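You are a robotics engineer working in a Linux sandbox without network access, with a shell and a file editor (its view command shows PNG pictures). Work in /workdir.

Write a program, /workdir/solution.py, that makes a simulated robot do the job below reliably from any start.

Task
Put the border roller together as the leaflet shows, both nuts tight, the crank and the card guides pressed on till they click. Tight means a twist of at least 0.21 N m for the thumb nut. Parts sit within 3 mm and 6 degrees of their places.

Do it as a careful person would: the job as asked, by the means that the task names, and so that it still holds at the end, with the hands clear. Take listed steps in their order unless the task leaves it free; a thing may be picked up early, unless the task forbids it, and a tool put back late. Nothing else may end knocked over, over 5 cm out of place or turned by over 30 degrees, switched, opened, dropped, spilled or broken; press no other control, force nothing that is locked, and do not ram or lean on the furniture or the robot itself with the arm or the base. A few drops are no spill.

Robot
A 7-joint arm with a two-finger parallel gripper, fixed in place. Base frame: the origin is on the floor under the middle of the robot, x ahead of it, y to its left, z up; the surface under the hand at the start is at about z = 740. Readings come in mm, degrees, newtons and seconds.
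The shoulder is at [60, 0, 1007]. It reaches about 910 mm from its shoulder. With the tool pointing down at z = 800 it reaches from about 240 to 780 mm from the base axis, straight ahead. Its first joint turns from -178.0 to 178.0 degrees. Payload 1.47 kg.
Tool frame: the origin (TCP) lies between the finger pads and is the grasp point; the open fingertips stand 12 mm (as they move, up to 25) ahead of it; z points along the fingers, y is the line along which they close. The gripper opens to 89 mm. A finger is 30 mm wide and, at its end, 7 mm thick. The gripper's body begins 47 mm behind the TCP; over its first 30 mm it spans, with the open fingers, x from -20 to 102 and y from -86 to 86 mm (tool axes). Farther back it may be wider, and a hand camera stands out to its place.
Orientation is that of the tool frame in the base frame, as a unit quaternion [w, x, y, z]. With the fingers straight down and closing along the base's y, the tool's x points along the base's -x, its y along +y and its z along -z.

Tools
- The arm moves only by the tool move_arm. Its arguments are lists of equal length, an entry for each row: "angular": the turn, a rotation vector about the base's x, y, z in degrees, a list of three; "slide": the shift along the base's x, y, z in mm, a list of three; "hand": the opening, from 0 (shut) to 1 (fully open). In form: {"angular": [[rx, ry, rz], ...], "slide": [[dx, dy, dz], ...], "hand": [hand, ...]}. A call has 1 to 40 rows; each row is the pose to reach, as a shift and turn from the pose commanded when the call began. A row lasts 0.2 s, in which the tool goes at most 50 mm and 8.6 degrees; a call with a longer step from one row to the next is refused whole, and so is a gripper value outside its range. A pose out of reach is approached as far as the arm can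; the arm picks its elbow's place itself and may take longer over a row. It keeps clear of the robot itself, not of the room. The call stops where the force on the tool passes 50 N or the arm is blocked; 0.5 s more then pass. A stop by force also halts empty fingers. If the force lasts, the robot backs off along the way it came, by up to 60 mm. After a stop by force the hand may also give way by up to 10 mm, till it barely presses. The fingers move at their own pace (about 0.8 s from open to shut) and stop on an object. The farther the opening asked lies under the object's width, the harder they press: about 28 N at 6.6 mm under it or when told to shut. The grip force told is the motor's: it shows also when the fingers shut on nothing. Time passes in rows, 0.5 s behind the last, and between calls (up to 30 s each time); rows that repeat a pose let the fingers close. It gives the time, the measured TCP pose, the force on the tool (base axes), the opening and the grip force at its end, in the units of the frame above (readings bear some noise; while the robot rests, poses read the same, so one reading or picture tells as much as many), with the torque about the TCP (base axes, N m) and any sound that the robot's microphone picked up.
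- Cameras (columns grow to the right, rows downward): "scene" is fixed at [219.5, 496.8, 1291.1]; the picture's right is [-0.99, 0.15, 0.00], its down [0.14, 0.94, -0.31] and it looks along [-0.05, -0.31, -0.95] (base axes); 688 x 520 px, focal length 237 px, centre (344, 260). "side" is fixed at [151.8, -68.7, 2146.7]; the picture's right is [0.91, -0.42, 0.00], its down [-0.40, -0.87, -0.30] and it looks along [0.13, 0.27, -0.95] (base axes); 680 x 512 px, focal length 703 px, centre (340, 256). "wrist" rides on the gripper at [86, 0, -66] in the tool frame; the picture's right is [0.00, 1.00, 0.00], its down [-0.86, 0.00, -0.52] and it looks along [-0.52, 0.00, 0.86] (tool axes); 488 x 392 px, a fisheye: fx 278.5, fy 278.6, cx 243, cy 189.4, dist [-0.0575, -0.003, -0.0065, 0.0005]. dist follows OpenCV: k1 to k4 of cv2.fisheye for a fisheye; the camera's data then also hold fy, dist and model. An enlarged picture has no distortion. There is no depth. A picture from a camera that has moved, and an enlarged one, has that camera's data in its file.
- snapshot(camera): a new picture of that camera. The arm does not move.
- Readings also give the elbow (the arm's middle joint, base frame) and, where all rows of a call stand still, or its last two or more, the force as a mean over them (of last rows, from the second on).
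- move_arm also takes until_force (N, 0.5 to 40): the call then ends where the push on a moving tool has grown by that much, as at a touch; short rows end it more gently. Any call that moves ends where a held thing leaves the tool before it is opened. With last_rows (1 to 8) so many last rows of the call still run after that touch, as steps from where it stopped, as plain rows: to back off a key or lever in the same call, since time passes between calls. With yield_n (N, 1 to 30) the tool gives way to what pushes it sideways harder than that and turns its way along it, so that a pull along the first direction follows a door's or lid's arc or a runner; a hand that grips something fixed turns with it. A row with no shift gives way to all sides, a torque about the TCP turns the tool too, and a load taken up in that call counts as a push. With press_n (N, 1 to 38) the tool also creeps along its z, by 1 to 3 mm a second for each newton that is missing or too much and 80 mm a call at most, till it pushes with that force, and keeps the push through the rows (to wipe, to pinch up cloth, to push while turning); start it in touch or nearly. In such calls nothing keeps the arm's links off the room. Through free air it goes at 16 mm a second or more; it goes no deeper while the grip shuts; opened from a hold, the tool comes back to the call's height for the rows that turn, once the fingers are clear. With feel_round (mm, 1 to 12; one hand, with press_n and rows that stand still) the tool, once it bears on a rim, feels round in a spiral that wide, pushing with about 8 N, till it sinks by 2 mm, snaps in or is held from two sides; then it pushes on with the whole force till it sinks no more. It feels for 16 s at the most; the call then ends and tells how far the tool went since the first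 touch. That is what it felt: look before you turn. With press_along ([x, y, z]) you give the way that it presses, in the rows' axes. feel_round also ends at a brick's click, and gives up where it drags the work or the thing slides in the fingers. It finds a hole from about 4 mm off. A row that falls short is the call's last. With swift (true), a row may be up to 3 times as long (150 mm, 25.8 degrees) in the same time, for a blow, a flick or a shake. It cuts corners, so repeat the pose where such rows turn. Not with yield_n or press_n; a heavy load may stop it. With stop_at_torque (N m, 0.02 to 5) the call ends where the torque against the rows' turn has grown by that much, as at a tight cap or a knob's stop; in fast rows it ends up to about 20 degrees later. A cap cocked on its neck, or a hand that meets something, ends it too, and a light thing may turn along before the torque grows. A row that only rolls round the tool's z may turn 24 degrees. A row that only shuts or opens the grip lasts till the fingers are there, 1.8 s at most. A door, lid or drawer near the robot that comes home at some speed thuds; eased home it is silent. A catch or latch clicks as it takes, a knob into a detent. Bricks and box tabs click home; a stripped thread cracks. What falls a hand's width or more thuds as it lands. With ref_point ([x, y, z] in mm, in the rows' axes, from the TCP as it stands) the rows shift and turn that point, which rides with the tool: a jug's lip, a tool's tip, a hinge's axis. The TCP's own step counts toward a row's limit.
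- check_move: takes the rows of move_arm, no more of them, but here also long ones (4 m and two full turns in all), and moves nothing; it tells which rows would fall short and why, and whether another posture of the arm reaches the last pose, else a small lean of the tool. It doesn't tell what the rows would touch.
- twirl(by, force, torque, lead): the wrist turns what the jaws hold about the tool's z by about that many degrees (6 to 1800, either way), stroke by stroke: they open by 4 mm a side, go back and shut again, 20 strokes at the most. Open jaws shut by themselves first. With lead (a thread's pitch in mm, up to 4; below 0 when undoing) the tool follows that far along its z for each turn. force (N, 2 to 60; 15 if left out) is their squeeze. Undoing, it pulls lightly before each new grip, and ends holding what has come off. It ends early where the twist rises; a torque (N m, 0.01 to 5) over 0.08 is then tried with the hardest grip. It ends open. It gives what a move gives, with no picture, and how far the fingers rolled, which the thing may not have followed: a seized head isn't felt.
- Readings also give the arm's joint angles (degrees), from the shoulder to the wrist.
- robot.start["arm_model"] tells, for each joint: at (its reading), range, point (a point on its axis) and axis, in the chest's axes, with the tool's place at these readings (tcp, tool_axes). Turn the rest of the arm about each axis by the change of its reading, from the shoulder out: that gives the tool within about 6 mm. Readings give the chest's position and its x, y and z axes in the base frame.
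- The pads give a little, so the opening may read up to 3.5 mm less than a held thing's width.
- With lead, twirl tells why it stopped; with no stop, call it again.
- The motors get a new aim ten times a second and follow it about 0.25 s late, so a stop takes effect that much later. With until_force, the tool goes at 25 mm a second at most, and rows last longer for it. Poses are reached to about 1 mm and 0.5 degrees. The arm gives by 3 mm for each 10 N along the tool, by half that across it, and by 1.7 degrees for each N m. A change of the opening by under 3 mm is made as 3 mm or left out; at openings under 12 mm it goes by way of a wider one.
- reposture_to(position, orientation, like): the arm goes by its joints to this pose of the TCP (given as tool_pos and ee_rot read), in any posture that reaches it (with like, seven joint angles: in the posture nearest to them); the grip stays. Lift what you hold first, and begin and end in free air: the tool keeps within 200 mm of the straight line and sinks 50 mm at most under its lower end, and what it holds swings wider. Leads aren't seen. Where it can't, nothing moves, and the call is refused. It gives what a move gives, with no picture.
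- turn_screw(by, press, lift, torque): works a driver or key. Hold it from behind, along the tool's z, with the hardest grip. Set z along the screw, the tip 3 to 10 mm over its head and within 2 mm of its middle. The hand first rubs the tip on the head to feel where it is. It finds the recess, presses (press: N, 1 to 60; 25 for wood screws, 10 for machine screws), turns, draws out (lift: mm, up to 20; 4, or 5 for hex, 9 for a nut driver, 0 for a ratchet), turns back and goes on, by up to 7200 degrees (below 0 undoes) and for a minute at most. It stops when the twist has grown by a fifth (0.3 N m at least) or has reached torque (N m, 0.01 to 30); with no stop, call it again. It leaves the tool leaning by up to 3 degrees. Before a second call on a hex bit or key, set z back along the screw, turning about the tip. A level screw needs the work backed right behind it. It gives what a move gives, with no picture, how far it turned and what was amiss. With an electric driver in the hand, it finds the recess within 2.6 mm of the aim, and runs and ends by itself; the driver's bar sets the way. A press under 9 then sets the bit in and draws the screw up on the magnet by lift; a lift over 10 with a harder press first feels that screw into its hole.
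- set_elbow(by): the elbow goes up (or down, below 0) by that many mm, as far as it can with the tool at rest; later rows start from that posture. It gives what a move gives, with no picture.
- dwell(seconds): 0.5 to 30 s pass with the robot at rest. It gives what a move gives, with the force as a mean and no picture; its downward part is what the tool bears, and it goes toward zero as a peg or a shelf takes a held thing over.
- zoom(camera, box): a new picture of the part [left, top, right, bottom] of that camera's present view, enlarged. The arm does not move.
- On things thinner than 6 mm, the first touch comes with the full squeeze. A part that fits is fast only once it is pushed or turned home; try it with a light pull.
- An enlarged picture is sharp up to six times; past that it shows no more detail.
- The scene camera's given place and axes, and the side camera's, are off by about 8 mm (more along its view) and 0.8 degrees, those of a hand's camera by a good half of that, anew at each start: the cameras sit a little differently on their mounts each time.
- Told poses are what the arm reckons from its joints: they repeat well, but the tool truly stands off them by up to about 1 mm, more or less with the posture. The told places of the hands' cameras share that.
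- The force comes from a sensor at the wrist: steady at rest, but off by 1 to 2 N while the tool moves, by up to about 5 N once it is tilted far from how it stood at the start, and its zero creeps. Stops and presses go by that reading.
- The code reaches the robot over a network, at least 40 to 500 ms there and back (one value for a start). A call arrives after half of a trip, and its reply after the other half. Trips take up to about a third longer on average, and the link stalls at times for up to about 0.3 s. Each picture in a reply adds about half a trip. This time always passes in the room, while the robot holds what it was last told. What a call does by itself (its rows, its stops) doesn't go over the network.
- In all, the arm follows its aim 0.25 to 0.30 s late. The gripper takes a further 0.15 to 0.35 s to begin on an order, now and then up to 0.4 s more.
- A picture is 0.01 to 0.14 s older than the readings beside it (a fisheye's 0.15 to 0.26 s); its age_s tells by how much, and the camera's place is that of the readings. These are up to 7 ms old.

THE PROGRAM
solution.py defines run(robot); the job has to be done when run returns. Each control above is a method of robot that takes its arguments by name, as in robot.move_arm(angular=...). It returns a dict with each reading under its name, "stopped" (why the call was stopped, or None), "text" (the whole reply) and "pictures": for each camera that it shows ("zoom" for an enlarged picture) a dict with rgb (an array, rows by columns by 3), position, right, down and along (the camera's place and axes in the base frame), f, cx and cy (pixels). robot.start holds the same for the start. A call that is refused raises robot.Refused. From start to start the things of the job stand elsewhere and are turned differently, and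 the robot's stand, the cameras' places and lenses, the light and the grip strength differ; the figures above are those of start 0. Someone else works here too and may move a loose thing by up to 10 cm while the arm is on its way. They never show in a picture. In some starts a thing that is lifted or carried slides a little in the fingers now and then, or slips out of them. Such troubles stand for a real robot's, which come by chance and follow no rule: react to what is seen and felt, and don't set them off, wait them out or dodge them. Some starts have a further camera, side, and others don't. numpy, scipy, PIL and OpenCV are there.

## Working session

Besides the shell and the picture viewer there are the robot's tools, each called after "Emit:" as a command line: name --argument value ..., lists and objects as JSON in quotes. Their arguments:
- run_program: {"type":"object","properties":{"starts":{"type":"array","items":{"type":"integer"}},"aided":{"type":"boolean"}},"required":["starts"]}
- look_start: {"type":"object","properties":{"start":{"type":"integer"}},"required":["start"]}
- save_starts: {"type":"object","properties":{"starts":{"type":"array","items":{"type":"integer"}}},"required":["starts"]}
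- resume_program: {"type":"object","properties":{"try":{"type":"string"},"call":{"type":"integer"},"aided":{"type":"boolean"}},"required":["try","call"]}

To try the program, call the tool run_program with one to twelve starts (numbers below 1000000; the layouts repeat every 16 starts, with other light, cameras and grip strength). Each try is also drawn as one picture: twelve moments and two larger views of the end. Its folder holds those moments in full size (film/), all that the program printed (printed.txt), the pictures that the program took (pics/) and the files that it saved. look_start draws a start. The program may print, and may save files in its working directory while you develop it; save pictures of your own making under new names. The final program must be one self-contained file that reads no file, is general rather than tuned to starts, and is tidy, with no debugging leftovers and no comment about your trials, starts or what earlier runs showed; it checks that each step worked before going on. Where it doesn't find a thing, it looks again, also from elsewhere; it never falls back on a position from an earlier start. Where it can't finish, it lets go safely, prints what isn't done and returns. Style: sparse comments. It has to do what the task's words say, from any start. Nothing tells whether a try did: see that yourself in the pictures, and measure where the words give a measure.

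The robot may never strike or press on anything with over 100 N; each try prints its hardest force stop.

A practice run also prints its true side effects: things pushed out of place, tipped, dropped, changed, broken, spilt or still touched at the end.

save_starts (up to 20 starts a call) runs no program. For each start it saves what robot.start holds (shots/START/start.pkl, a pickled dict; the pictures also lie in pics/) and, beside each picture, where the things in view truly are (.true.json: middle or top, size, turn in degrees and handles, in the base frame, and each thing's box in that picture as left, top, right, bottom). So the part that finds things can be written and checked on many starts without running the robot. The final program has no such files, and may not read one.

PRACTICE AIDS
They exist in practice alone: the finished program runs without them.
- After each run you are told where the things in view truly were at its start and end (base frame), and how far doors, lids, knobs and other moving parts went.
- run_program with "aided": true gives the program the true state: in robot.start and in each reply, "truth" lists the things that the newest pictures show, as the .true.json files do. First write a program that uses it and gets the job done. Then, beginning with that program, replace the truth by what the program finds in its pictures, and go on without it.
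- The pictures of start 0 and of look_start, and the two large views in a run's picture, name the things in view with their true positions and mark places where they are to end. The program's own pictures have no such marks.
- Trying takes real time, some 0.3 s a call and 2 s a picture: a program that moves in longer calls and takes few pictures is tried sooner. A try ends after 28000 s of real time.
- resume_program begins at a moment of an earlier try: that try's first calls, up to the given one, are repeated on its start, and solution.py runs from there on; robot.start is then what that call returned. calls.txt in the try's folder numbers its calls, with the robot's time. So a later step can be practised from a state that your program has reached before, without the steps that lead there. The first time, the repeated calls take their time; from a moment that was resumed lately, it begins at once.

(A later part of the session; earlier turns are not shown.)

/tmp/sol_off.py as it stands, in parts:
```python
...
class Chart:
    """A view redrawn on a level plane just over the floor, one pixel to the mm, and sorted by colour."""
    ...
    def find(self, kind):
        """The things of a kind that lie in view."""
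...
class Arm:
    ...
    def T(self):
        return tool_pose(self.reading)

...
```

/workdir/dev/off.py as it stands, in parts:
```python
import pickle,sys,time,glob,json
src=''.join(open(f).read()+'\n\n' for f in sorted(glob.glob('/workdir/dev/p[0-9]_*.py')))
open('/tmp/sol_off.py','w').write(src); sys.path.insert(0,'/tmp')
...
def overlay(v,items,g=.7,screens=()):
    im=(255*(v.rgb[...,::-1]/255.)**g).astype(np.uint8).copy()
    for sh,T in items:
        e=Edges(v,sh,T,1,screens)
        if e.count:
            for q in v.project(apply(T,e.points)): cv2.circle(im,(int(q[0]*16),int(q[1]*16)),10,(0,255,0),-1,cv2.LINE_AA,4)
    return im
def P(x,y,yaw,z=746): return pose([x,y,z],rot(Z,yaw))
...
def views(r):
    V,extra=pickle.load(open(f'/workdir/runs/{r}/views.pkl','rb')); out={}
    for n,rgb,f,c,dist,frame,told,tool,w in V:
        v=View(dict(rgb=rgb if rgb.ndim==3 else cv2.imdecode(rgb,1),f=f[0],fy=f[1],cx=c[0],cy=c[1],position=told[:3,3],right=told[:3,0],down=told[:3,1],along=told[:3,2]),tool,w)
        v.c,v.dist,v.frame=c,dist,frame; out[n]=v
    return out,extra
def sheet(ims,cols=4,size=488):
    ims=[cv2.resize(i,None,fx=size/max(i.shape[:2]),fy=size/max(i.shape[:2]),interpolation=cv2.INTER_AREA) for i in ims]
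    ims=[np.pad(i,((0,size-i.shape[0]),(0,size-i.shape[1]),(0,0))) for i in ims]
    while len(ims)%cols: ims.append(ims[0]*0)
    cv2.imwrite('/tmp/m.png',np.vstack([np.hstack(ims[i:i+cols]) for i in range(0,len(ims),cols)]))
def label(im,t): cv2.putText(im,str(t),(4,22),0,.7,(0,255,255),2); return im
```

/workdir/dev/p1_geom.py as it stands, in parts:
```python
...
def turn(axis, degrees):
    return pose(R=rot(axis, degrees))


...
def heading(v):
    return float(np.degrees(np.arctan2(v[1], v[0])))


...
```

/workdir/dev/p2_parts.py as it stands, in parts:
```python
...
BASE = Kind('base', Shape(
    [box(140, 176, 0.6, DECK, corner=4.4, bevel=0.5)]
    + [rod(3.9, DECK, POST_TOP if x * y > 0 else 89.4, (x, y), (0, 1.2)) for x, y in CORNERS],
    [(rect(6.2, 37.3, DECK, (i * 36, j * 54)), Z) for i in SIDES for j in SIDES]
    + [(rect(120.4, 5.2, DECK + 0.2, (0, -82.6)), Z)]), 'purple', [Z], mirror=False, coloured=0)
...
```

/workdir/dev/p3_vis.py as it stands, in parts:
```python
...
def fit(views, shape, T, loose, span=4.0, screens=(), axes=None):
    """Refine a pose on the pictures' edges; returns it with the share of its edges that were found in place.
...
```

Emit:
run_program --starts '[1,2,3,4,5,6]' --aided true

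```text
start 1: the program ran to its end; ended at 626 s after 348 calls; force stops 2, the hardest at 50 N; side effects: none; picture: runs/018_start1/film.png
truly, at the start (base frame, mm): roller base middle [376.0, 348.0, 798.0], turned -45.0 degrees; bearing block middle [271.0, 442.0, 759.0], turned -80.0 degrees; bearing block middle [140.0, 609.0, 759.0], turned 59.0 degrees; bearing block middle [67.0, 413.0, 759.0], turned -156.0 degrees; bearing block middle [190.0, 421.0, 759.0], turned -128.0 degrees; pressure pad middle [314.0, 168.0, 750.0], turned -69.0 degrees; pressure pad middle [492.0, 78.0, 750.0], turned 138.0 degrees; plain roller middle [520.0, 138.0, 766.0], turned 45.0 degrees; dotted roller middle [568.0, 175.0, 766.0], turned 45.0 degrees; feed table middle [253.0, 269.0, 766.0], turned 107.0 degrees; exit table middle [53.0, 552.0, 763.0], turned 135.0 degrees; top bridge middle [259.0, 606.0, 752.0], turned -28.0 degrees; card guide middle [611.0, 306.0, 753.0], turned 123.0 degrees; card guide middle [367.0, 467.0, 753.0], turned -69.0 degrees; thumb nut middle [465.0, 21.0, 755.0], turned 161.0 degrees; thumb nut middle [588.0, -19.0, 749.0], turned 74.0 degrees
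truly, at the end (base frame, mm): roller base middle [376.0, 348.0, 798.0], turned -45.0 degrees; bearing block middle [218.0, 477.0, 759.0], turned -101.0 degrees; bearing block middle [140.0, 610.0, 759.0], turned 59.0 degrees; bearing block middle [415.0, 309.0, 777.0], turned 135.0 degrees; bearing block middle [338.0, 387.0, 777.0], turned 135.0 degrees; pressure pad middle [314.0, 168.0, 750.0], turned -69.0 degrees; pressure pad middle [492.0, 78.0, 750.0], turned 138.0 degrees; plain roller middle [377.0, 349.0, 785.0], turned 45.0 degrees; dotted roller middle [569.0, 175.0, 766.0], turned 45.0 degrees; feed table middle [338.0, 310.0, 777.0], turned 135.0 degrees; exit table middle [414.0, 386.0, 777.0], turned 135.0 degrees; top bridge middle [259.0, 606.0, 752.0], turned -28.0 degrees; card guide middle [232.0, 474.0, 779.0], turned -90.0 degrees; card guide middle [368.0, 467.0, 753.0], turned -19.0 degrees; thumb nut middle [465.0, 22.0, 755.0], turned 161.0 degrees; thumb nut middle [588.0, -19.0, 749.0], turned 74.0 degrees
FAILED 5 Mishap('the arm does not get there')

start 2: the program ran to its end; ended at 1453 s after 637 calls; force stops 0; side effects: none; picture: runs/018_start2/film.png
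truly, at the start (base frame, mm): roller base middle [433.0, 336.0, 798.0], turned 134.0 degrees; bearing block middle [397.0, 525.0, 759.0], turned -98.0 degrees; bearing block middle [72.0, 589.0, 758.0], turned 70.0 degrees; bearing block middle [125.0, 426.0, 759.0], turned 148.0 degrees; bearing block middle [116.0, 519.0, 759.0], turned 35.0 degrees; pressure pad middle [415.0, 166.0, 750.0], turned -50.0 degrees; pressure pad middle [692.0, 112.0, 750.0], turned -79.0 degrees; plain roller middle [544.0, 156.0, 766.0], turned 46.0 degrees; dotted roller middle [592.0, 193.0, 766.0], turned 46.0 degrees; feed table middle [245.0, 380.0, 766.0], turned 135.0 degrees; exit table middle [237.0, 533.0, 766.0], turned -29.0 degrees; top bridge middle [278.0, 656.0, 752.0], turned -97.0 degrees; card guide middle [321.0, 363.0, 753.0], turned 112.0 degrees; card guide middle [367.0, 570.0, 753.0], turned -13.0 degrees; thumb nut middle [711.0, 248.0, 755.0], turned -38.0 degrees; thumb nut middle [566.0, -17.0, 755.0], turned -34.0 degrees
truly, at the end (base frame, mm): roller base middle [433.0, 336.0, 798.0], turned 133.0 degrees; bearing block middle [395.0, 376.0, 777.0], turned -47.0 degrees; bearing block middle [395.0, 376.0, 804.0], turned -46.0 degrees; bearing block middle [471.0, 296.0, 777.0], turned 134.0 degrees; bearing block middle [471.0, 297.0, 804.0], turned 134.0 degrees; pressure pad middle [395.0, 376.0, 821.0], turned -47.0 degrees; pressure pad middle [470.0, 296.0, 821.0], turned 133.0 degrees; plain roller middle [433.0, 336.0, 785.0], turned 44.0 degrees; dotted roller middle [427.0, 342.0, 811.0], turned -136.0 degrees; feed table middle [472.0, 374.0, 777.0], turned -47.0 degrees; exit table middle [394.0, 299.0, 777.0], turned 133.0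 degrees; top bridge middle [433.0, 336.0, 831.0], turned -47.0 degrees; card guide middle [456.0, 391.0, 803.0], turned 42.0 degrees; card guide middle [489.0, 356.0, 803.0], turned 45.0 degrees; thumb nut middle [483.0, 308.0, 846.0], turned 160.0 degrees; thumb nut middle [383.0, 364.0, 846.0], turned -32.0 degrees
DONE

start 3: the program ran to its end; ended at 1295 s after 619 calls; force stops 0; side effects: none; picture: runs/018_start3/film.png
truly, at the start (base frame, mm): roller base middle [399.0, 380.0, 798.0], turned -47.0 degrees; bearing block middle [476.0, 271.0, 759.0], turned -150.0 degrees; bearing block middle [235.0, 682.0, 759.0], turned -85.0 degrees; bearing block middle [42.0, 541.0, 759.0], turned 104.0 degrees; bearing block middle [221.0, 597.0, 759.0], turned 176.0 degrees; pressure pad middle [339.0, 214.0, 750.0], turned -15.0 degrees; pressure pad middle [526.0, -13.0, 750.0], turned -178.0 degrees; plain roller middle [534.0, 165.0, 766.0], turned 43.0 degrees; dotted roller middle [584.0, 199.0, 766.0], turned 43.0 degrees; feed table middle [269.0, 478.0, 766.0], turned -47.0 degrees; exit table middle [137.0, 640.0, 763.0], turned 126.0 degrees; top bridge middle [331.0, 566.0, 752.0], turned -122.0 degrees; card guide middle [385.0, 517.0, 753.0], turned -5.0 degrees; card guide middle [606.0, 340.0, 753.0], turned 151.0 degrees; thumb nut middle [701.0, 165.0, 755.0], turned -46.0 degrees; thumb nut middle [665.0, 211.0, 755.0], turned 132.0 degrees
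truly, at the end (base frame, mm): roller base middle [399.0, 380.0, 798.0], turned -47.0 degrees; bearing block middle [362.0, 421.0, 804.0], turned -47.0 degrees; bearing block middle [362.0, 421.0, 777.0], turned -47.0 degrees; bearing block middle [437.0, 339.0, 804.0], turned -48.0 degrees; bearing block middle [437.0, 340.0, 777.0], turned 133.0 degrees; pressure pad middle [363.0, 421.0, 821.0], turned 133.0 degrees; pressure pad middle [437.0, 340.0, 821.0], turned 133.0 degrees; plain roller middle [400.0, 381.0, 785.0], turned -137.0 degrees; dotted roller middle [405.0, 375.0, 811.0], turned 43.0 degrees; feed table middle [360.0, 344.0, 777.0], turned -47.0 degrees; exit table middle [439.0, 417.0, 777.0], turned 133.0 degrees; top bridge middle [400.0, 381.0, 831.0], turned 133.0 degrees; card guide middle [344.0, 361.0, 803.0], turned -96.0 degrees; card guide middle [376.0, 326.0, 803.0], turned 43.0 degrees; thumb nut middle [449.0, 351.0, 846.0], turned 96.0 degrees; thumb nut middle [350.0, 409.0, 846.0], turned 9.0 degrees
DONE

start 4: the program ran to its end; ended at 1987 s after 978 calls; force stops 0; side effects: none; picture: runs/018_start4/film.png
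truly, at the start (base frame, mm): roller base middle [514.0, 330.0, 798.0], turned -47.0 degrees; bearing block middle [498.0, 165.0, 759.0], turned -134.0 degrees; bearing block middle [218.0, 554.0, 759.0], turned -145.0 degrees; bearing block middle [269.0, 433.0, 759.0], turned 113.0 degrees; bearing block middle [187.0, 483.0, 759.0], turned 57.0 degrees; pressure pad middle [711.0, 307.0, 750.0], turned 18.0 degrees; pressure pad middle [607.0, 60.0, 750.0], turned -173.0 degrees; plain roller middle [651.0, 116.0, 766.0], turned 43.0 degrees; dotted roller middle [701.0, 151.0, 766.0], turned 43.0 degrees; feed table middle [404.0, 410.0, 766.0], turned -146.0 degrees; exit table middle [341.0, 487.0, 766.0], turned 66.0 degrees; top bridge middle [431.0, 621.0, 752.0], turned -143.0 degrees; card guide middle [516.0, 467.0, 753.0], turned -73.0 degrees; card guide middle [452.0, 216.0, 753.0], turned 141.0 degrees; thumb nut middle [828.0, 183.0, 755.0], turned 64.0 degrees; thumb nut middle [627.0, -3.0, 755.0], turned -104.0 degrees
truly, at the end (base frame, mm): roller base middle [514.0, 330.0, 798.0], turned -47.0 degrees; bearing block middle [551.0, 290.0, 777.0], turned -47.0 degrees; bearing block middle [552.0, 290.0, 804.0], turned 133.0 degrees; bearing block middle [477.0, 371.0, 804.0], turned 133.0 degrees; bearing block middle [477.0, 371.0, 777.0], turned 133.0 degrees; pressure pad middle [529.0, 198.0, 750.0], turned 43.0 degrees; pressure pad middle [552.0, 290.0, 821.0], turned -48.0 degrees; plain roller middle [515.0, 330.0, 785.0], turned -137.0 degrees; dotted roller middle [521.0, 324.0, 811.0], turned 42.0 degrees; feed table middle [474.0, 294.0, 777.0], turned 133.0 degrees; exit table middle [554.0, 367.0, 777.0], turned -47.0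 degrees; top bridge middle [514.0, 331.0, 832.0], turned -47.0 degrees; card guide middle [491.0, 276.0, 803.0], turned 63.0 degrees; card guide middle [458.0, 311.0, 803.0], turned 24.0 degrees; thumb nut middle [464.0, 359.0, 843.0], turned -9.0 degrees; thumb nut middle [564.0, 302.0, 851.0], turned -3.0 degrees
FAILED 14 Mishap('the thumb nut is not tight')

start 5: the program ran to its end; ended at 2033 s after 1094 calls; force stops 0; side effects: none; picture: runs/018_start5/film.png
truly, at the start (base frame, mm): roller base middle [472.0, 302.0, 798.0], turned -44.0 degrees; bearing block middle [530.0, 193.0, 759.0], turned 161.0 degrees; bearing block middle [205.0, 363.0, 759.0], turned -54.0 degrees; bearing block middle [388.0, 596.0, 759.0], turned 79.0 degrees; bearing block middle [195.0, 452.0, 759.0], turned -165.0 degrees; pressure pad middle [533.0, 104.0, 750.0], turned -168.0 degrees; pressure pad middle [747.0, 129.0, 750.0], turned 53.0 degrees; plain roller middle [620.0, 95.0, 766.0], turned 46.0 degrees; dotted roller middle [667.0, 132.0, 766.0], turned 46.0 degrees; feed table middle [393.0, 446.0, 766.0], turned -128.0 degrees; exit table middle [79.0, 458.0, 763.0], turned 59.0 degrees; top bridge middle [189.0, 550.0, 752.0], turned -42.0 degrees; card guide middle [305.0, 279.0, 753.0], turned 11.0 degrees; card guide middle [467.0, 484.0, 753.0], turned -132.0 degrees; thumb nut middle [551.0, 9.0, 755.0], turned -38.0 degrees; thumb nut middle [672.0, -61.0, 755.0], turned 147.0 degrees
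truly, at the end (base frame, mm): roller base middle [473.0, 303.0, 798.0], turned -43.0 degrees; bearing block middle [433.0, 341.0, 777.0], turned -43.0 degrees; bearing block middle [514.0, 266.0, 804.0], turned 136.0 degrees; bearing block middle [434.0, 341.0, 804.0], turned 137.0 degrees; bearing block middle [514.0, 266.0, 777.0], turned 137.0 degrees; pressure pad middle [433.0, 341.0, 821.0], turned 137.0 degrees; pressure pad middle [513.0, 266.0, 821.0], turned 136.0 degrees; plain roller middle [473.0, 304.0, 785.0], turned 46.0 degrees; dotted roller middle [479.0, 298.0, 811.0], turned -133.0 degrees; feed table middle [437.0, 264.0, 777.0], turned 137.0 degrees; exit table middle [510.0, 343.0, 777.0], turned -43.0 degrees; top bridge middle [474.0, 303.0, 831.0], turned 137.0 degrees; card guide middle [454.0, 247.0, 803.0], turned 2.0 degrees; card guide middle [419.0, 280.0, 803.0], turned 29.0 degrees; thumb nut middle [525.0, 278.0, 846.0], turned 57.0 degrees; thumb nut middle [422.0, 329.0, 846.0], turned 156.0 degrees
DONE

start 6: the program ran to its end; ended at 277 s after 162 calls; force stops 1, the hardest at 50 N; side effects: none; picture: runs/018_start6/film.png
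truly, at the start (base frame, mm): roller base middle [408.0, -111.0, 798.0], turned -24.0 degrees; bearing block middle [348.0, 86.0, 759.0], turned -9.0 degrees; bearing block middle [435.0, 179.0, 759.0], turned 67.0 degrees; bearing block middle [274.0, 167.0, 759.0], turned -63.0 degrees; bearing block middle [347.0, 164.0, 759.0], turned -169.0 degrees; pressure pad middle [371.0, 21.0, 750.0], turned 95.0 degrees; pressure pad middle [425.0, -440.0, 750.0], turned -83.0 degrees; plain roller middle [392.0, -322.0, 766.0], turned 1.0 degrees; dotted roller middle [452.0, -330.0, 766.0], turned 1.0 degrees; feed table middle [436.0, 78.0, 766.0], turned -87.0 degrees; exit table middle [399.0, 283.0, 766.0], turned -21.0 degrees; top bridge middle [511.0, 169.0, 752.0], turned 84.0 degrees; card guide middle [582.0, -140.0, 753.0], turned 9.0 degrees; card guide middle [517.0, 38.0, 753.0], turned 17.0 degrees; thumb nut middle [307.0, -298.0, 755.0], turned -172.0 degrees; thumb nut middle [478.0, -465.0, 755.0], turned -90.0 degrees
truly, at the end (base frame, mm): roller base middle [408.0, -111.0, 798.0], turned -24.0 degrees; bearing block middle [348.0, 86.0, 759.0], turned -9.0 degrees; bearing block middle [435.0, 179.0, 759.0], turned 67.0 degrees; bearing block middle [274.0, 167.0, 759.0], turned -63.0 degrees; bearing block middle [347.0, 164.0, 759.0], turned -169.0 degrees; pressure pad middle [371.0, 21.0, 750.0], turned 95.0 degrees; pressure pad middle [425.0, -440.0, 750.0], turned -83.0 degrees; plain roller middle [392.0, -322.0, 766.0], turned 1.0 degrees; dotted roller middle [452.0, -330.0, 766.0], turned 1.0 degrees; feed table middle [436.0, 78.0, 766.0], turned -87.0 degrees; exit table middle [399.0, 283.0, 766.0], turned -21.0 degrees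; top bridge middle [511.0, 169.0, 752.0], turned 84.0 degrees; card guide middle [583.0, -141.0, 753.0], turned -78.0 degrees; card guide middle [517.0, 37.0, 753.0], turned -71.0 degrees; thumb nut middle [307.0, -298.0, 755.0], turned -172.0 degrees; thumb nut middle [478.0, -465.0, 755.0], turned -90.0 degrees
FAILED 0 Mishap('the base was not seen well')
```

```bash
cd /workdir/runs; for s in 1 2 3 4 5 6; do echo "== $s"; grep -E "cal|beari:|MISHAP|STOP|HEARD|REFUSED|moved|no grip|touched" 018_start$s/log.txt | cut -c1-230; done
```

```text
== 1
   48 cal [ 86.81   0.62 -62.48   0.25  -0.08  -0.33] [376.1  347.58 746.22] -45.09 23.93
   48 beari: 0.55/0 0.48/0 | press: 0.61/0 0.50/0 | top b: 0.83/0 | feed : 0.45/0 | exit : 0.57/0 | plain: 0.51/0 0.32/0 0.27/0 0.27/0 | dotte: 0.34/0 | thumb: 0.50/0 0.39/0 0.27/0 0.27/1 | card : 0.74/0 0.74/0 0.52/0 0.48/0 0.41/
   54 moved? 0.33 [ 0.28 -0.39  0.    0.   -0.    0.46]
   208 MISHAP the card guide cannot be gripped where it lies 13 ['mount', 'fetch', 'passing_grasp']
   229 MISHAP the card guide cannot be gripped where it lies 13 ['mount', 'fetch', 'passing_grasp']
   273 STOP move_arm stopped in row 3: the force on the tool passed its limit at 50 N (the readings are from after the stop); the commanded pose is now the measured one [230.6, 476.4, 798.1] 13.6
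   273 MISHAP the arm was stopped (stopped in row 3: the force on the tool passed its limit at 50 N (the readings are from after the stop); the commanded pose is now the measured one) 16 ['mount', 'fetch', 'lay_down', 'go']
   285 MISHAP the arm does not get there 16 ['recover', 'put_aside', 'lay_down', 'go']
   298 MISHAP the arm does not get there 16 ['recover', 'put_aside', 'lay_down', 'go']
   310 STOP move_arm stopped in row 3: the force on the tool passed its limit at 50 N (the readings are from after the stop); the commanded pose is now the measured one [235.5, 470.7, 798.0] 13.6
   310 MISHAP the arm was stopped (stopped in row 3: the force on the tool passed its limit at 50 N (the readings are from after the stop); the commanded pose is now the measured one) 16 ['recover', 'put_aside', 'lay_down', 'go']
   322 MISHAP the arm does not get there 16 ['recover', 'put_aside', 'lay_down', 'go']
   336 MISHAP the arm does not get there 16 ['recover', 'put_aside', 'lay_down', 'go']
Traceback (most recent call last):
== 2
   47 cal [ 81.99   5.98 -57.1    0.37  -0.2    0.3 ] [432.48 337.02 746.32] 133.63 21.55
   47 beari: 0.75/3 0.52/0 | press: 0.71/0 0.62/0 | top b: 0.89/0 | feed : 0.57/0 | exit : 0.98/0 | plain: 0.56/0 0.29/0 | dotte: 0.60/0 | thumb: 0.76/0 0.60/0 | card : 0.79/0 0.76/0 0.48/0 0.48/0 0.35/0 0.33/0 | crank: 0.73/0
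   251 STOP move_arm stopped in row 7: the held thing left the tool; the commanded pose is now the measured one [323.5, 362.6, 814.0] 0.0
   251 MISHAP the part slipped out of the fingers 28 ['mount', 'fetch', 'take', 'go', 'line', 'rows', 'call']
== 3
   49 cal [ 86.8   -1.33 -65.22   0.09  -0.4   -0.82] [399.1  380.49 746.12] -46.94 23.33
   49 beari: 0.74/0 0.74/0 0.59/0 | press: 0.76/0 0.73/0 | top b: 0.96/0 | feed : 0.84/0 | exit : 0.46/0 | plain: 0.55/0 | dotte: 0.64/0 | thumb: 0.87/0 0.76/0 | card : 0.79/0 0.75/0 | crank: 0.78/0
== 4
   46 cal [ 86.12   2.49 -64.26   0.14  -0.2    0.04] [514.82 330.66 746.02] -47.26 22.21
   46 beari: 0.68/0 0.63/0 0.57/0 | press: 0.79/0 0.66/0 | top b: 0.96/0 | feed : 0.66/0 | exit : 0.97/0 | plain: 0.76/0 0.31/0 0.27/0 0.26/0 | dotte: 0.64/0 | thumb: 0.95/0 0.74/0 | card : 0.83/0 0.81/0 0.38/1 0.35/0 0.31/0 | cra
   262 touched 14.62
   278 touched 15.02
   292 touched 14.22
   308 touched 13.82
   322 touched 16.02
   357 no grip 15.8
   372 touched 21.96
   391 no grip 15.8
   617 STOP reposture_to the held thing left the tool; the commanded pose is now the measured one [523.6, 218.1, 907.0] 11.2
   617 HEARD thud
   617 MISHAP the part slipped out of the fingers 17 ['mount', 'bring', 'travel', 'swing_to', 'call']
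   687 STOP move_arm stopped in row 4: the held thing left the tool; the commanded pose is now the measured one [395.5, 464.6, 903.0] 1.1
   687 MISHAP the part slipped out of the fingers 27 ['mount', 'bring', 'travel', 'go', 'line', 'rows', 'call']
   711 STOP reposture_to the held thing left the tool; the commanded pose is now the measured one [434.9, 429.7, 907.4] 23.0
   711 HEARD thud
   711 MISHAP the part slipped out of the fingers 17 ['mount', 'bring', 'travel', 'swing_to', 'call']
   858 MISHAP the thumb nut is not tight 10 ['fasten', 'tighten']
   875 MISHAP the thumb nut is not tight 10 ['fasten', 'tighten']
   892 MISHAP the thumb nut is not tight 10 ['fasten', 'tighten']
   908 MISHAP the thumb nut is not tight 10 ['fasten', 'tighten']
   924 MISHAP the thumb nut is not tight 10 ['fasten', 'tighten']
   943 MISHAP the thumb nut is not tight 10 ['fasten', 'tighten']
   961 MISHAP the thumb nut is not tight 10 ['fasten', 'tighten']
   977 MISHAP the thumb nut is not tight 10 ['fasten', 'tighten']
Traceback (most recent call last):
== 5
   48 cal [ 84.96  -3.69 -63.91   0.07  -0.74   0.11] [471.76 302.37 745.82] -44.32 22.51
   48 beari: 0.72/0 0.59/0 0.40/0 | press: 0.80/0 0.70/0 | top b: | feed : 0.61/0 | exit : 0.35/0 | plain: 0.68/0 0.30/0 0.29/0 0.29/0 0.28/0 0.25/0 | dotte: 0.47/0 | thumb: 0.75/0 0.36/0 | card : 0.89/0 0.85/0 0.60/0 0.40/0 0.37/
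   1004 MISHAP the thumb nut is not tight 10 ['fasten', 'tighten']
   1022 MISHAP the thumb nut is not tight 10 ['fasten', 'tighten']
   1037 MISHAP the thumb nut is not tight 10 ['fasten', 'tighten']
   1052 MISHAP the thumb nut is not tight 10 ['fasten', 'tighten']
== 6
   34 STOP move_arm stopped in row 6: the force on the tool passed its limit at 50 N (the readings are from after the stop); the commanded pose is now the measured one [442.3, -55.5, 788.7] 9.6
   34 MISHAP the arm was stopped (stopped in row 6: the force on the tool passed its limit at 50 N (the readings are from after the stop); the commanded pose is now the measured one)
   76 MISHAP the base was not seen well
   117 MISHAP the base was not seen well
   162 MISHAP the base was not seen well
Traceback (most recent call last):
  File "solution.py", line 1043, in calibrate
```

```bash
cd /workdir/dev; cat > /tmp/f.py <<'E'
import sys; sys.path.insert(0,'/workdir/dev')
from off import *
V,ex=views('018_start6'); ns=sorted(V); print(ns[:16], ex[0][:3,3], heading(ex[0][:,0]))
c=Chart(V[ns[0]],746); B=c.find(BASE); print([(round(b.merit,2),b.T[:3,3],heading(b.T[:,0])) for b in B])
TB=P(408,-111,-24)
for n in ns[:7]:
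    print(n,[round(fit([V[n]],BASE.shape,T,(10,10,6,1,1,3),12)[1],2) for T in (B[0].T,B[0].T@turn(Z,180),TB)])
sheet([label(overlay(V[n],[(BASE.shape,B[0].T)]),n) for n in ns[:4]],4,440)
E
python3 /tmp/f.py
```

```text
[4, 7, 11, 13, 16, 19, 23, 26, 30, 38, 41, 45, 49, 54, 58, 62] [ 461.37 -141.51  744.79] 148.03590374288265
[]Traceback (most recent call last):
  File "/tmp/f.py", line 7, in <module>
    print(n,[round(fit([V[n]],BASE.shape,T,(10,10,6,1,1,3),12)[1],2) for T in (B[0].T,B[0].T@turn(Z,180),TB)])
                                                                               ~^^^
IndexError: list index out of range
```

View /tmp/m.png

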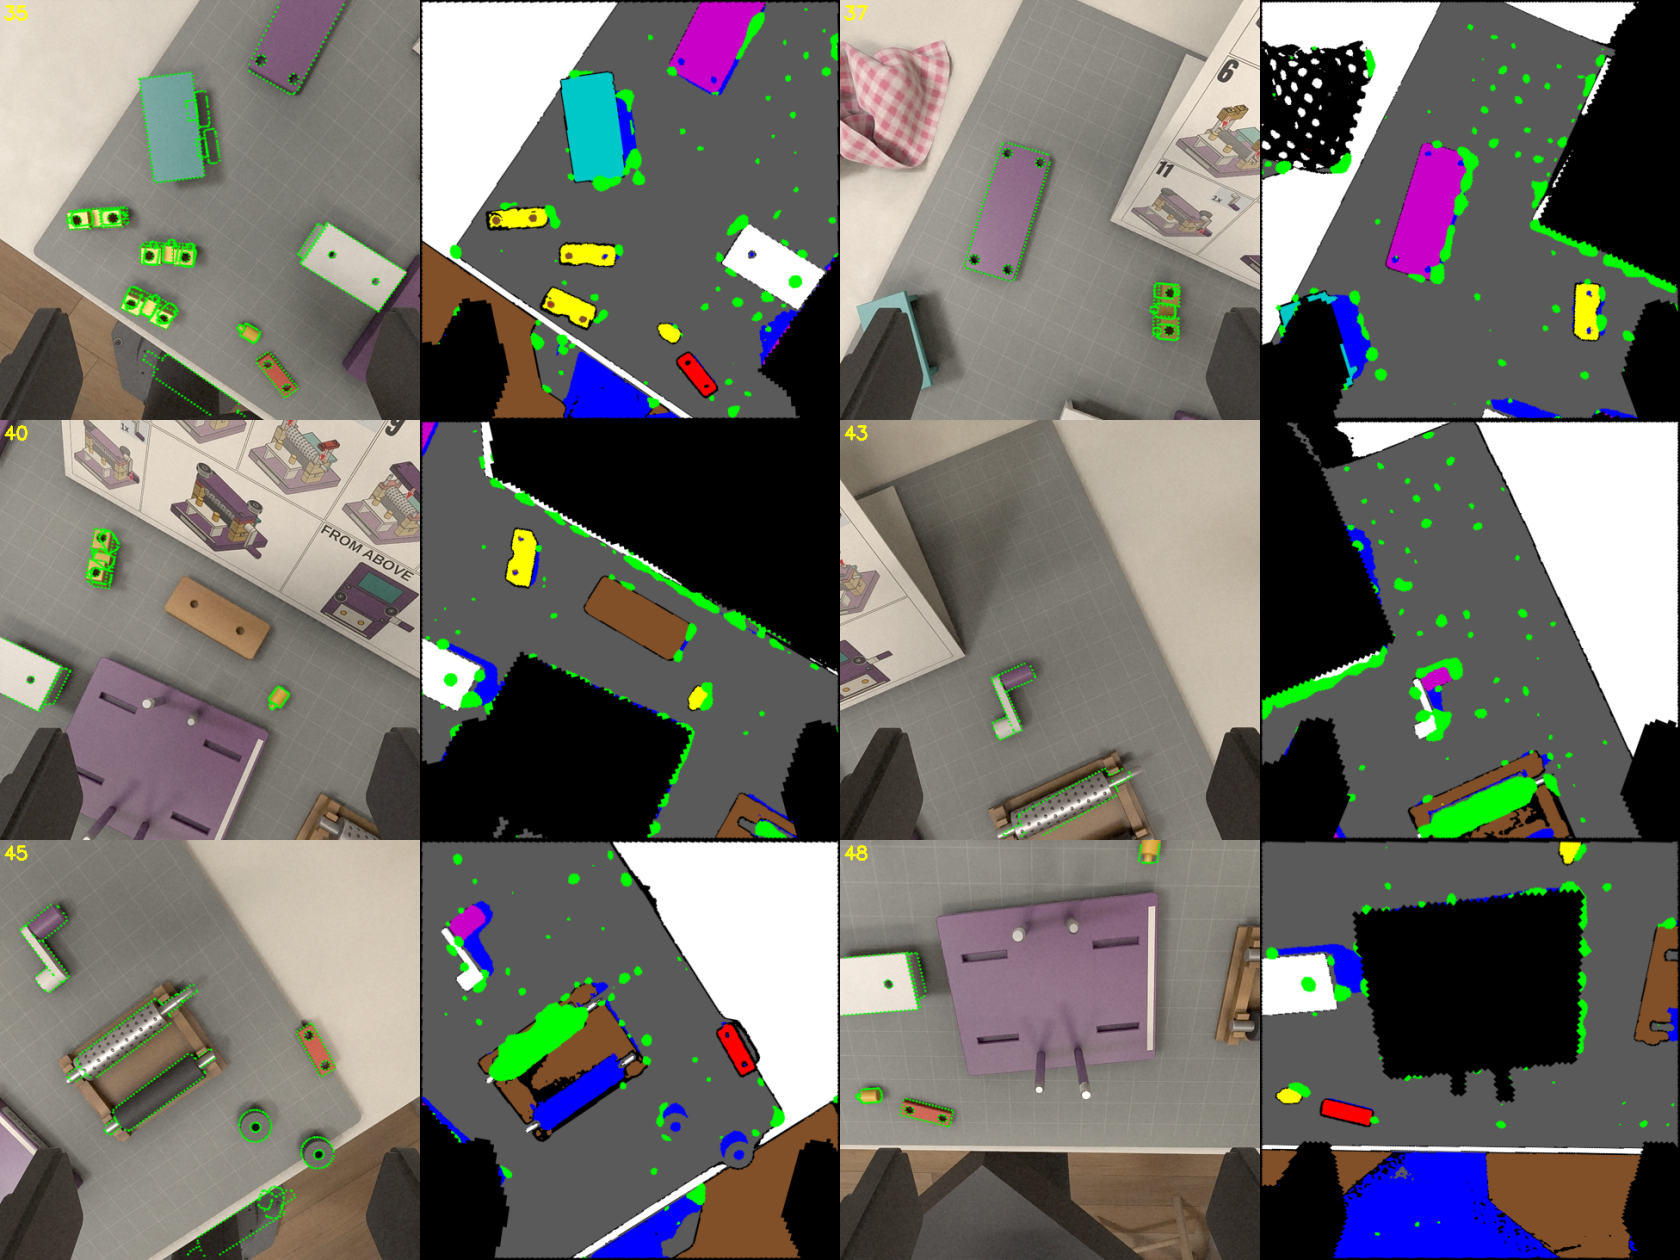

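```bash
cd /workdir/dev; rm -f /tmp/m.png; cat > /tmp/f.py <<'E'
import sys; sys.path.insert(0,'/workdir/dev')
from off import *
V,ex=views('018_start6'); ns=sorted(V); ims=[]
for n in ns[:3]:
    c=Chart(V[n],746); B=c.find(BASE); print(n,[(round(b.merit,2),b.T[:3,3],heading(b.T[:,0])) for b in B])
    ims.append(label(overlay(V[n],[(BASE.shape,b.T) for b in B]),n))
TB=P(408,-111,-24)
print([round(fit([V[n]],BASE.shape,TB,(10,10,6,1,1,3),12)[1],2) for n in ns[:12]])
ims.append(label(overlay(V[ns[3]],[(BASE.shape,TB)]),ns[3]))
sheet(ims,4,400)
E
python3 /tmp/f.py
```

```text
4 []
7 [(0.38, array([ 415.54, -105.08,  745.22]), -23.043959720603276)]
11 [(0.44, array([ 414.43, -109.07,  745.61]), 156.4128340572723)]
[0.87, 0.56, 0.47, 0.85, 0.88, 0.96, 0.44, 0.92, 0.97, 0.18, 0.15, 0.17]
```

View /tmp/m.png

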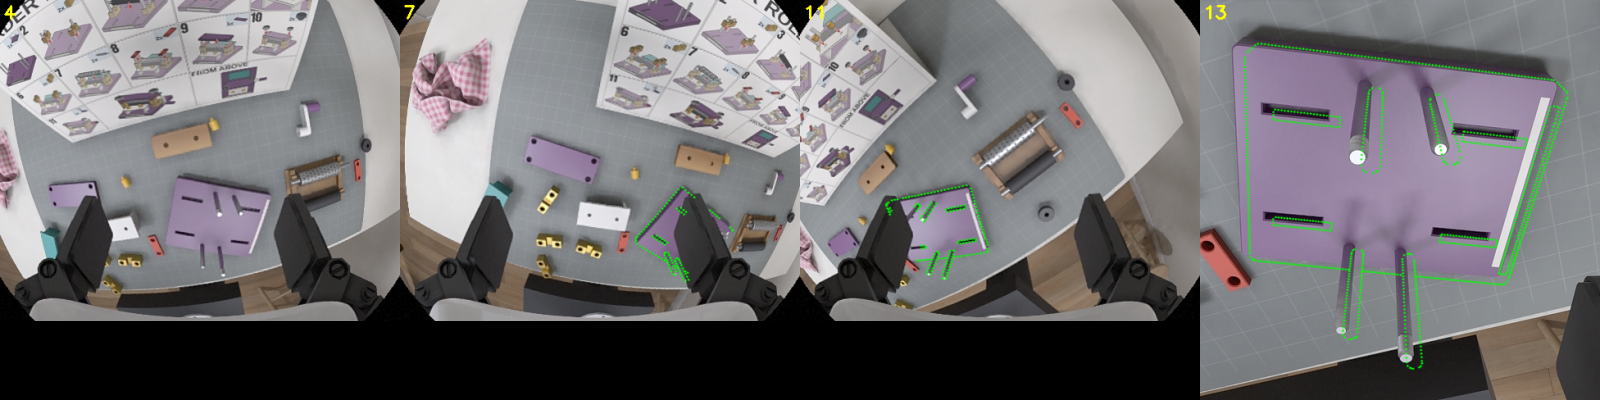

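```bash
cd /workdir/runs; c() { sed 's/stopped in row [0-9]*: //; s/the force on the tool changed by as much.*//; s/; the commanded pose.*//; s/{.*//' | cut -c1-150; }; echo == 5; grep STEP 018_start5/log.txt | awk '{printf "%s:%s ", $2, $(NF-1)}'; echo; sed -n '/STEP 13/,$p' 018_start5/log.txt | c | head -n 42; echo == 4; sed -n '/STEP 10/,/STEP 13/p' 018_start4/log.txt | c
```

```text
== 5
0:48 1:74 2:95 3:119 4:144 5:218 6:278 7:333 8:359 9:402 10:426 11:453 12:478 13:952 14:981 15:1070 
STEP 13 thumb nut 952 166
   958 examine thumb nut [0.99, 0.99, 0.99] (0, 5.5357197921300977e-05) [672.54 -60.92 754.97]
   962 take True lean 0 0.98 [-0.13 -0.07  0.   -0.    0.    0.92] [672.41 -60.99 754.98]
   967 gripped 30.0 [-0.27 -0.65 -0.09  0.   -0.    0.16]
   973 held [ 0.03 -0.04 -0.01 -0.01 -0.11  0.  ] 0.94 [-0.23 -0.03  0.21 -0.08 -0.78 -0.  ]
   974 base 0.88 [ 1.59  0.16 -0.    0.   -0.    0.09]
   975 hover 0 [-0.6  -0.03 -0.   -0.01 -0.11 -0.  ]
   976 seat -0.49 [-3.1 -1.4  4. ] []
   977 twirl 4.61 fingers rolled: 1090.0 | strokes: 7 
   978 twirl 2.81 fingers rolled: 900.0 | strokes: 6 
   979 twirl 2.71 fingers rolled: 205.0 | strokes: 4 | stopped: the twist at the wrist rose to the torque asked for 
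STEP 14 thumb nut 981 169
   984 examine thumb nut [0.98, 0.66] (0, 4.9783130603797145e-06) [551.13   9.24 754.97]
   988 take True lean 0 1.0 [ 0.03  0.06 -0.    0.    0.    1.47] [551.16   9.3  754.97]
   990 gripped 30.0 [-0.1  -0.03  0.22  0.16 -0.01  0.04]
   995 held [-0.28  0.1  -0.16 -0.01 -0.14  0.01] 0.96 [-1.04  0.13  0.46 -0.05 -1.18  0.01]
   996 base 0.92 [-0.26  0.35  0.02  0.    0.   -0.06]
   998 hover 0 [-0.16 -0.05 -0.   -0.04 -0.03 -0.  ]
   999 seat 0.16 [-0.1 -0.8 -1.1] []
   1000 twirl 9.91 fingers rolled: 1170.0 | strokes: 7 
   1001 twirl 7.01 fingers rolled: 880.0 | strokes: 6 
   1002 twirl 5.31 fingers rolled: 386.0 | strokes: 5 | stopped: the twist at the wrist rose to the torque asked for 
   1004 MISHAP the thumb nut is not tight 10 ['fasten', 'tighten']
   1009 base 0.78 [ 0.41  1.03 -0.01 -0.    0.    0.88]
   1012 sits 140 1.0 [-0.05  0.06  0.  ] 0.75
   1020 twirl 5.41 fingers rolled: 17.0 | strokes: 2 | stopped: the twist at the wrist rose to the torque asked for 
   1022 MISHAP the thumb nut is not tight 10 ['fasten', 'tighten']
   1027 base 0.88 [ 0.06 -0.12  0.02 -0.    0.   -0.02]
   1030 sits 140 1.0 [-0.06  0.23  0.  ] 0.72
   1035 twirl 4.81 fingers rolled: 12.0 | strokes: 2 | stopped: the twist at the wrist rose to the torque asked for 
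   1037 MISHAP the thumb nut is not tight 10 ['fasten', 'tighten']
   1042 base 0.79 [-0.11  0.11 -0.    0.    0.   -0.  ]
   1045 sits 140 0.99 [0.12 0.27 0.  ] 0.82
   1050 twirl 5.21 fingers rolled: 16.0 | strokes: 2 | stopped: the twist at the wrist rose to the torque asked for 
   1052 MISHAP the thumb nut is not tight 10 ['fasten', 'tighten']
   1057 base 0.78 [ 0.16 -0.25 -0.01  0.    0.    0.01]
   1060 sits 140 0.99 [0.27 0.71 0.  ] 0.63
   1068 twirl 4.21 fingers rolled: 12.0 | strokes: 2 | stopped: the twist at the wrist rose to the torque asked for 
STEP 15 crank 1070 174
   1074 examine crank [0.92, 0.92] (0, 0.0001369555122119047) [732.91 216.1  754.78]
   1077 take True lean 0 0.97 [ 0.08 -0.07  0.   -0.    0.    0.04] [732.93 216.02 754.78]
   1081 gripped 58.0 [ 0.13  0.39 -0.47  0.28 -0.17  0.13]
== 4
STEP 10 pressure pad 585 93
   590 examine pressure pad [1.0, 1.0] (0, 2.694464179159968e-05) [710.82 306.67 750.03]
   593 take False lean 5 1.0 [-0.09 -0.03  0.    0.    0.    0.04] [710.74 306.61 750.03]
   596 gripped 50.0 [-0.61 -0.01  0.14  0.27  0.29 -0.24]
   600 held [-1.02 -0.21  0.14  0.01  0.12 -0.06] 0.9 [-1.01 -0.25  0.11  0.04  1.65 -0.08]
   602 laid -0.6
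   607 examine pressure pad [1.0, 1.0] (0, 3.1945284701301985e-06) [529.11 176.29 750.03]
   610 take True lean 0 1.0 [-0.    0.09  0.    0.   -0.    0.02] [529.06 176.36 750.03]
   614 gripped 50.0 [ 0.25  0.3  -0.12 -0.11 -0.03 -0.42]
   617 STOP reposture_to the held thing left the tool
   617 HEARD thud
   617 MISHAP the part slipped out of the fingers 17 ['mount', 'bring', 'travel', 'swing_to', 'call']
   622 base 0.67 [-0.13  0.03  0.03  0.   -0.   -0.09]
   625 sits 140 0.52 [ 0.14 -0.5  -0.36] 0.82
   628 sits 230 0.77 [ 0.02 -0.    0.03] 0.39
STEP 11 pressure pad 628 97
   631 examine pressure pad [1.0, 1.0] (0, 1.076567604966661e-05) [606.66  59.19 750.03]
   634 take True lean 0 0.85 [-0.48 -0.11  0.    0.   -0.    0.1 ] [606.2   59.03 750.03]
   640 gripped 50.0 [-0.27 -0.27  0.08 -0.22 -0.24  0.14]
   646 held [-0.64  0.27  0.04 -0.01  0.12  0.21] 0.92 [-0.08  0.13 -0.51 -0.11  2.33  0.22]
   647 base 0.83 [ 0.33 -0.07  0.02  0.    0.    0.08]
   648 hover 0 [ 0.39 -0.12  0.   -0.12 -0.16  0.  ]
   649 seat -0.14 [ 2.  -3.3  4.9] []
   653 sits None 0.95 [ 0.04 -0.24  0.85] 1.07
STEP 12 top bridge 653 98
   658 examine top bridge [0.84, 0.84] (0, 9.470347310354147e-05) [431.63 620.65 752.02]
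   662 take False lean 5 0.86 [-0.43 -0.03  0.01  0.    0.    0.1 ] [431.3  620.36 752.03]
   667 gripped 50.0 [ 0.9   0.14  0.24  0.13 -0.15 -0.04]
   671 held [-0.14  0.19 -0.38  0.01  0.21  0.07] 0.97 [-0.14  0.19 -0.41  0.03  0.23  0.07]
   673 laid 0.54
   678 examine top bridge [0.73] (0, 3.101913698871332e-05) [395.77 464.87 752.02]
   681 take True lean 0 0.82 [ 0.07 -0.1   0.    0.   -0.    0.13] [395.89 464.87 752.03]
   685 gripped 50.0 [ 0.03 -0.49  0.18 -0.1  -0.06 -0.  ]
   687 STOP move_arm the held thing left the tool
   687 MISHAP the part slipped out of the fingers 27 ['mount', 'bring', 'travel', 'go', 'line', 'rows', 'call']
   693 base 0.67 [-0.37  0.55  0.02  0.   -0.   -0.06]
   699 examine top bridge [0.82] (0, 0.00013617355102804688) [395.12 463.84 752.02]
   702 take True lean 0 0.72 [ 0.07 -0.31  0.   -0.    0.    0.09] [395.42 463.75 752.03]
   708 gripped 50.0 [-0.34  0.11 -0.02 -0.   -0.   -0.07]
   711 STOP reposture_to the held thing left the tool
   711 HEARD thud
   711 MISHAP the part slipped out of the fingers 17 ['mount', 'bring', 'travel', 'swing_to', 'call']
   717 base 0.7 [ 0.16 -0.44  0.04  0.    0.    0.03]
   720 sits 140 0.43 [-0.45  1.    0.58] 1.78
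   723 sits 230 0.3 [ 0.04  1.24 -1.03] 0.55
   727 sits 40 0.36 [-0.61  0.06 -1.02] 2.67
   734 examine top bridge [0.71] (0, 0.00010128648935057209) [424.98 440.29 752.02]
   738 take False lean 15 0.92 [0.24 0.16 0.   0.   0.   0.07] [425.07 440.56 752.03]
   740 gripped 50.0 [ 0.02 -0.02  0.07 -0.05 -0.08  0.  ]
   746 held [-0.43  0.11 -0.61  0.    0.06  0.03] 0.88 [-0.41  0.12 -0.68  0.03  0.07  0.03]
   748 laid 0.34
   755 examine top bridge [0.76] (0, 3.9171373082470396e-05) [395.47 463.49 752.03]
   758 take True lean 0 0.78 [ 0.16 -0.32  0.   -0.   -0.    0.17] [395.31 463.82 752.03]
   765 gripped 50.0 [-0.09 -0.02  0.38  0.34 -0.23  0.01]
   770 held [-0.04  0.13 -0.42  0.01  0.23 -0.04] 0.9 [-0.01  0.13 -0.48  0.08  0.27 -0.03]
   771 base 0.86 [-1.   -0.46  0.02  0.   -0.    0.14]
   772 hover 0 [-0.13 -0.21 -0.   -0.06  0.18 -0.01]
   773 seat 0.03 [-1.6 -3.9  5.2] []
   777 sits None 0.93 [0.53 0.11 0.8 ] 1.13
STEP 13 thumb nut 777 109
```

```bash
cd /workdir/runs; c() { sed 's/stopped in row [0-9]*: //; s/the force on the tool changed by as much.*//; s/; the commanded pose.*//; s/{.*//; s/, [0-9.]*e-[0-9]*)/)/' | cut -c1-130; }; echo == 4; sed -n '/STEP 5/,/STEP 7/p' 018_start4/log.txt | c | head -n 48; echo == 1;  sed -n '/STEP 0/,/STEP 1/p;/STEP 5/,/STOP/p' 018_start1/log.txt | c | head -n 40
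```

```text
== 4
STEP 5 card guide 187 36
   192 examine card guide [0.97, 0.97] (0) [451.39 215.26 752.94]
   198 take True lean 65 0.99 [ 0.   -0.37  0.84 -0.11  0.01 -0.  ] [452.27 215.01 752.95]
   201 gripped 13.7 [-0.07 -0.14 -0.11  0.17 -0.24 -0.06]
   208 held [ 0.38 -0.14  0.21 -0.    0.04  0.01] 0.89 [-0.02 -0.16  0.47 -0.02  2.17  0.02]
   209 base 0.8 [ 0.39 -0.12 -0.   -0.   -0.01 -0.27]
   210 play 0.99 [ 0.29  0.43  0.23 -0.04 -0.    0.03]
   213 hover 0 [ 0.54  0.32 -0.25 -0.01  0.17  0.04]
   214 seat -0.63 [0.8 1.1 1.4] []
   217 sits None 1.0 [0.43 0.26 0.  ] 0.13
   225 press 0.6 ['snap']
STEP 6 card guide 227 38
   231 examine card guide [1.0, 1.0] (0) [517.64 467.02 752.94]
   235 take False lean 0 1.0 [0.01 0.24 0.36 0.09 0.   0.  ] [517.77 467.43 752.95]
   240 gripped 13.7 [-0.03  0.26  0.28  0.11 -0.23 -0.06]
   245 held [-0.46  0.11 -0.08  0.    0.    0.01] 0.94 [-0.76  0.09  0.19  0.   -0.5   0.01]
   247 laid -0.04
   253 examine card guide [0.96, 0.96] (0) [252.95 466.5  752.94]
   259 take True lean 65 1.0 [-0.   -0.39  1.17  0.01  0.01 -0.  ] [254.12 466.89 752.95]
   262 touched 14.62
   268 examine card guide [0.96, 0.96] (0) [253.44 466.25 752.94]
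   274 take True lean 65 1.0 [-0.   -0.78  0.66 -0.05  0.01  0.  ] [254.09 467.03 752.94]
   278 touched 15.02
   284 examine card guide [0.99, 0.99] (0) [253.39 466.47 752.94]
   290 take True lean 65 0.99 [-0.   -0.4   0.58  0.13  0.01 -0.  ] [253.97 466.88 752.95]
   292 touched 14.22
   298 examine card guide [0.97, 0.97] (0) [253.3  466.61 752.94]
   304 take True lean 65 1.0 [-0.   -0.1   0.87 -0.12  0.01  0.  ] [254.16 466.7  752.94]
   308 touched 13.82
   314 examine card guide [0.97, 0.97] (0) [253.21 466.46 752.94]
   320 take True lean 65 0.99 [-0.   -0.35  0.96 -0.1   0.01 -0.  ] [254.17 466.8  752.94]
   322 touched 16.02
   343 examine card guide [0.68, 0.66, 0.7, 0.55] (0) [263.19 433.2  752.94]
   349 take True lean 65 0.47 [ 0.    1.38  1.52  1.86 -0.   -0.  ] [265.06 432.66 752.95]
   357 no grip 15.8
   364 examine card guide [0.65, 0.71, 0.65] (0, 3.5841156347873904) [272.24 432.15 751.85]
   368 take False lean 0 0.92 [-0.06 -1.96 -0.95 -4.7  -0.    0.29] [271.22 430.63 751.85]
   372 touched 21.96
   377 examine card guide [0.57, 0.65, 0.63, 0.62] (0, 23.11936075168839) [288.06 437.23 752.91]
   381 examine card guide [0.61, 0.63, 0.78] (0, 0.0) [262.8  433.92 752.94]
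   387 take True lean 65 0.51 [-0.    1.32  1.59  0.72 -0.   -0.  ] [264.75 433.4  752.94]
   391 no grip 15.8
   450 examine card guide [0.97, 0.97] (0) [253.06 466.44 752.94]
   454 take False lean 0 1.0 [ 0.01 -0.61 -0.63  0.02 -0.    0.  ] [252.43 467.05 752.95]
   458 gripped 13.7 [-0.18 -0.64  0.08  0.23 -0.23 -0.23]
   464 held [-0.28  0.45 -0.16  0.   -0.02  0.05] 0.92 [-0.12  0.46 -0.38  0.   -0.68  0.07]
   466 laid -0.36
   474 examine card guide [0.96, 0.95] (0) [406.54 364.72 752.94]
== 1
STEP 0 bearing block 48 24
   51 examine bearing block [0.96, 0.95] (0, 0.00018094160868696764) [271.   441.43 758.72]
   54 moved? 0.33 [ 0.28 -0.39  0.    0.   -0.    0.46]
   58 examine bearing block [0.26] (0, 0.0) [270.28 441.61 758.72]
   63 examine bearing block [0.94, 0.94] (0) [189.92 420.78 758.72]
   66 take True lean 0 0.95 [-0.25  0.04  0.    0.    0.   -0.04] [189.73 420.6  758.73]
   73 gripped 50.0 [-0.04 -0.06 -0.22 -0.1  -0.05 -0.08]
   78 held [ 0.13 -0.15 -0.45 -0.   -0.06  0.07] 0.95 [ 0.31 -0.16 -0.62 -0.03 -0.58  0.08]
   79 base 0.77 [-0.22 -0.01 -0.04 -0.01 -0.    0.03]
   82 hover 0 [-0.4  -0.4  -0.   -0.34  0.23  0.1 ]
   83 seat 0.25 [-0.6  0.1  0.7] []
   86 sits None 0.97 [-0.03  0.37  0.23] 0.34
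STEP 1 bearing block 86 30
STEP 5 card guide 203 39
   208 examine card guide [1.0, 1.0] (0) [368.43 466.41 753.14]
   208 MISHAP the card guide cannot be gripped where it lies 13 ['mount', 'fetch', 'passing_grasp']
   212 base 0.74 [-0.02  0.04  0.05 -0.    0.   -0.07]
   215 sits 140 0.16 [ 0.49 -0.51  2.45] 0.72
   218 sits 230 0.11 [ 0.3  -0.16  1.88] 0.04
   222 sits 40 0.19 [-0.41  0.51  2.54] 0.02
   229 examine card guide [0.99, 1.0] (0) [368.   466.67 753.14]
   229 MISHAP the card guide cannot be gripped where it lies 13 ['mount', 'fetch', 'passing_grasp']
   233 base 0.73 [ 0.03 -0.04 -0.    0.    0.    0.03]
   236 sits 140 0.16 [ 0.45 -0.46  2.42] 0.75
   239 sits 230 0.09 [ 0.29 -0.15  1.9 ] 0.02
   243 sits 40 0.19 [-0.29  0.73  2.47] 0.16
   250 examine card guide [1.0, 1.0] (0) [611.3  306.77 753.14]
   256 take False lean 0 1.0 [ 0.01 -0.44  0.7  -0.42  0.01  0.  ] [612.1  306.77 753.15]
   264 gripped 13.6 [-0.25 -1.    0.68 -0.09 -0.34 -0.21]
   271 held [-0.2  -0.04 -0.08 -0.   -0.01 -0.  ] 0.98 [-0.24 -0.03 -0.06 -0.   -0.16  0.  ]
   273 STOP move_arm the force on the tool passed its limit at 50 N (the readings are from after the stop)
```

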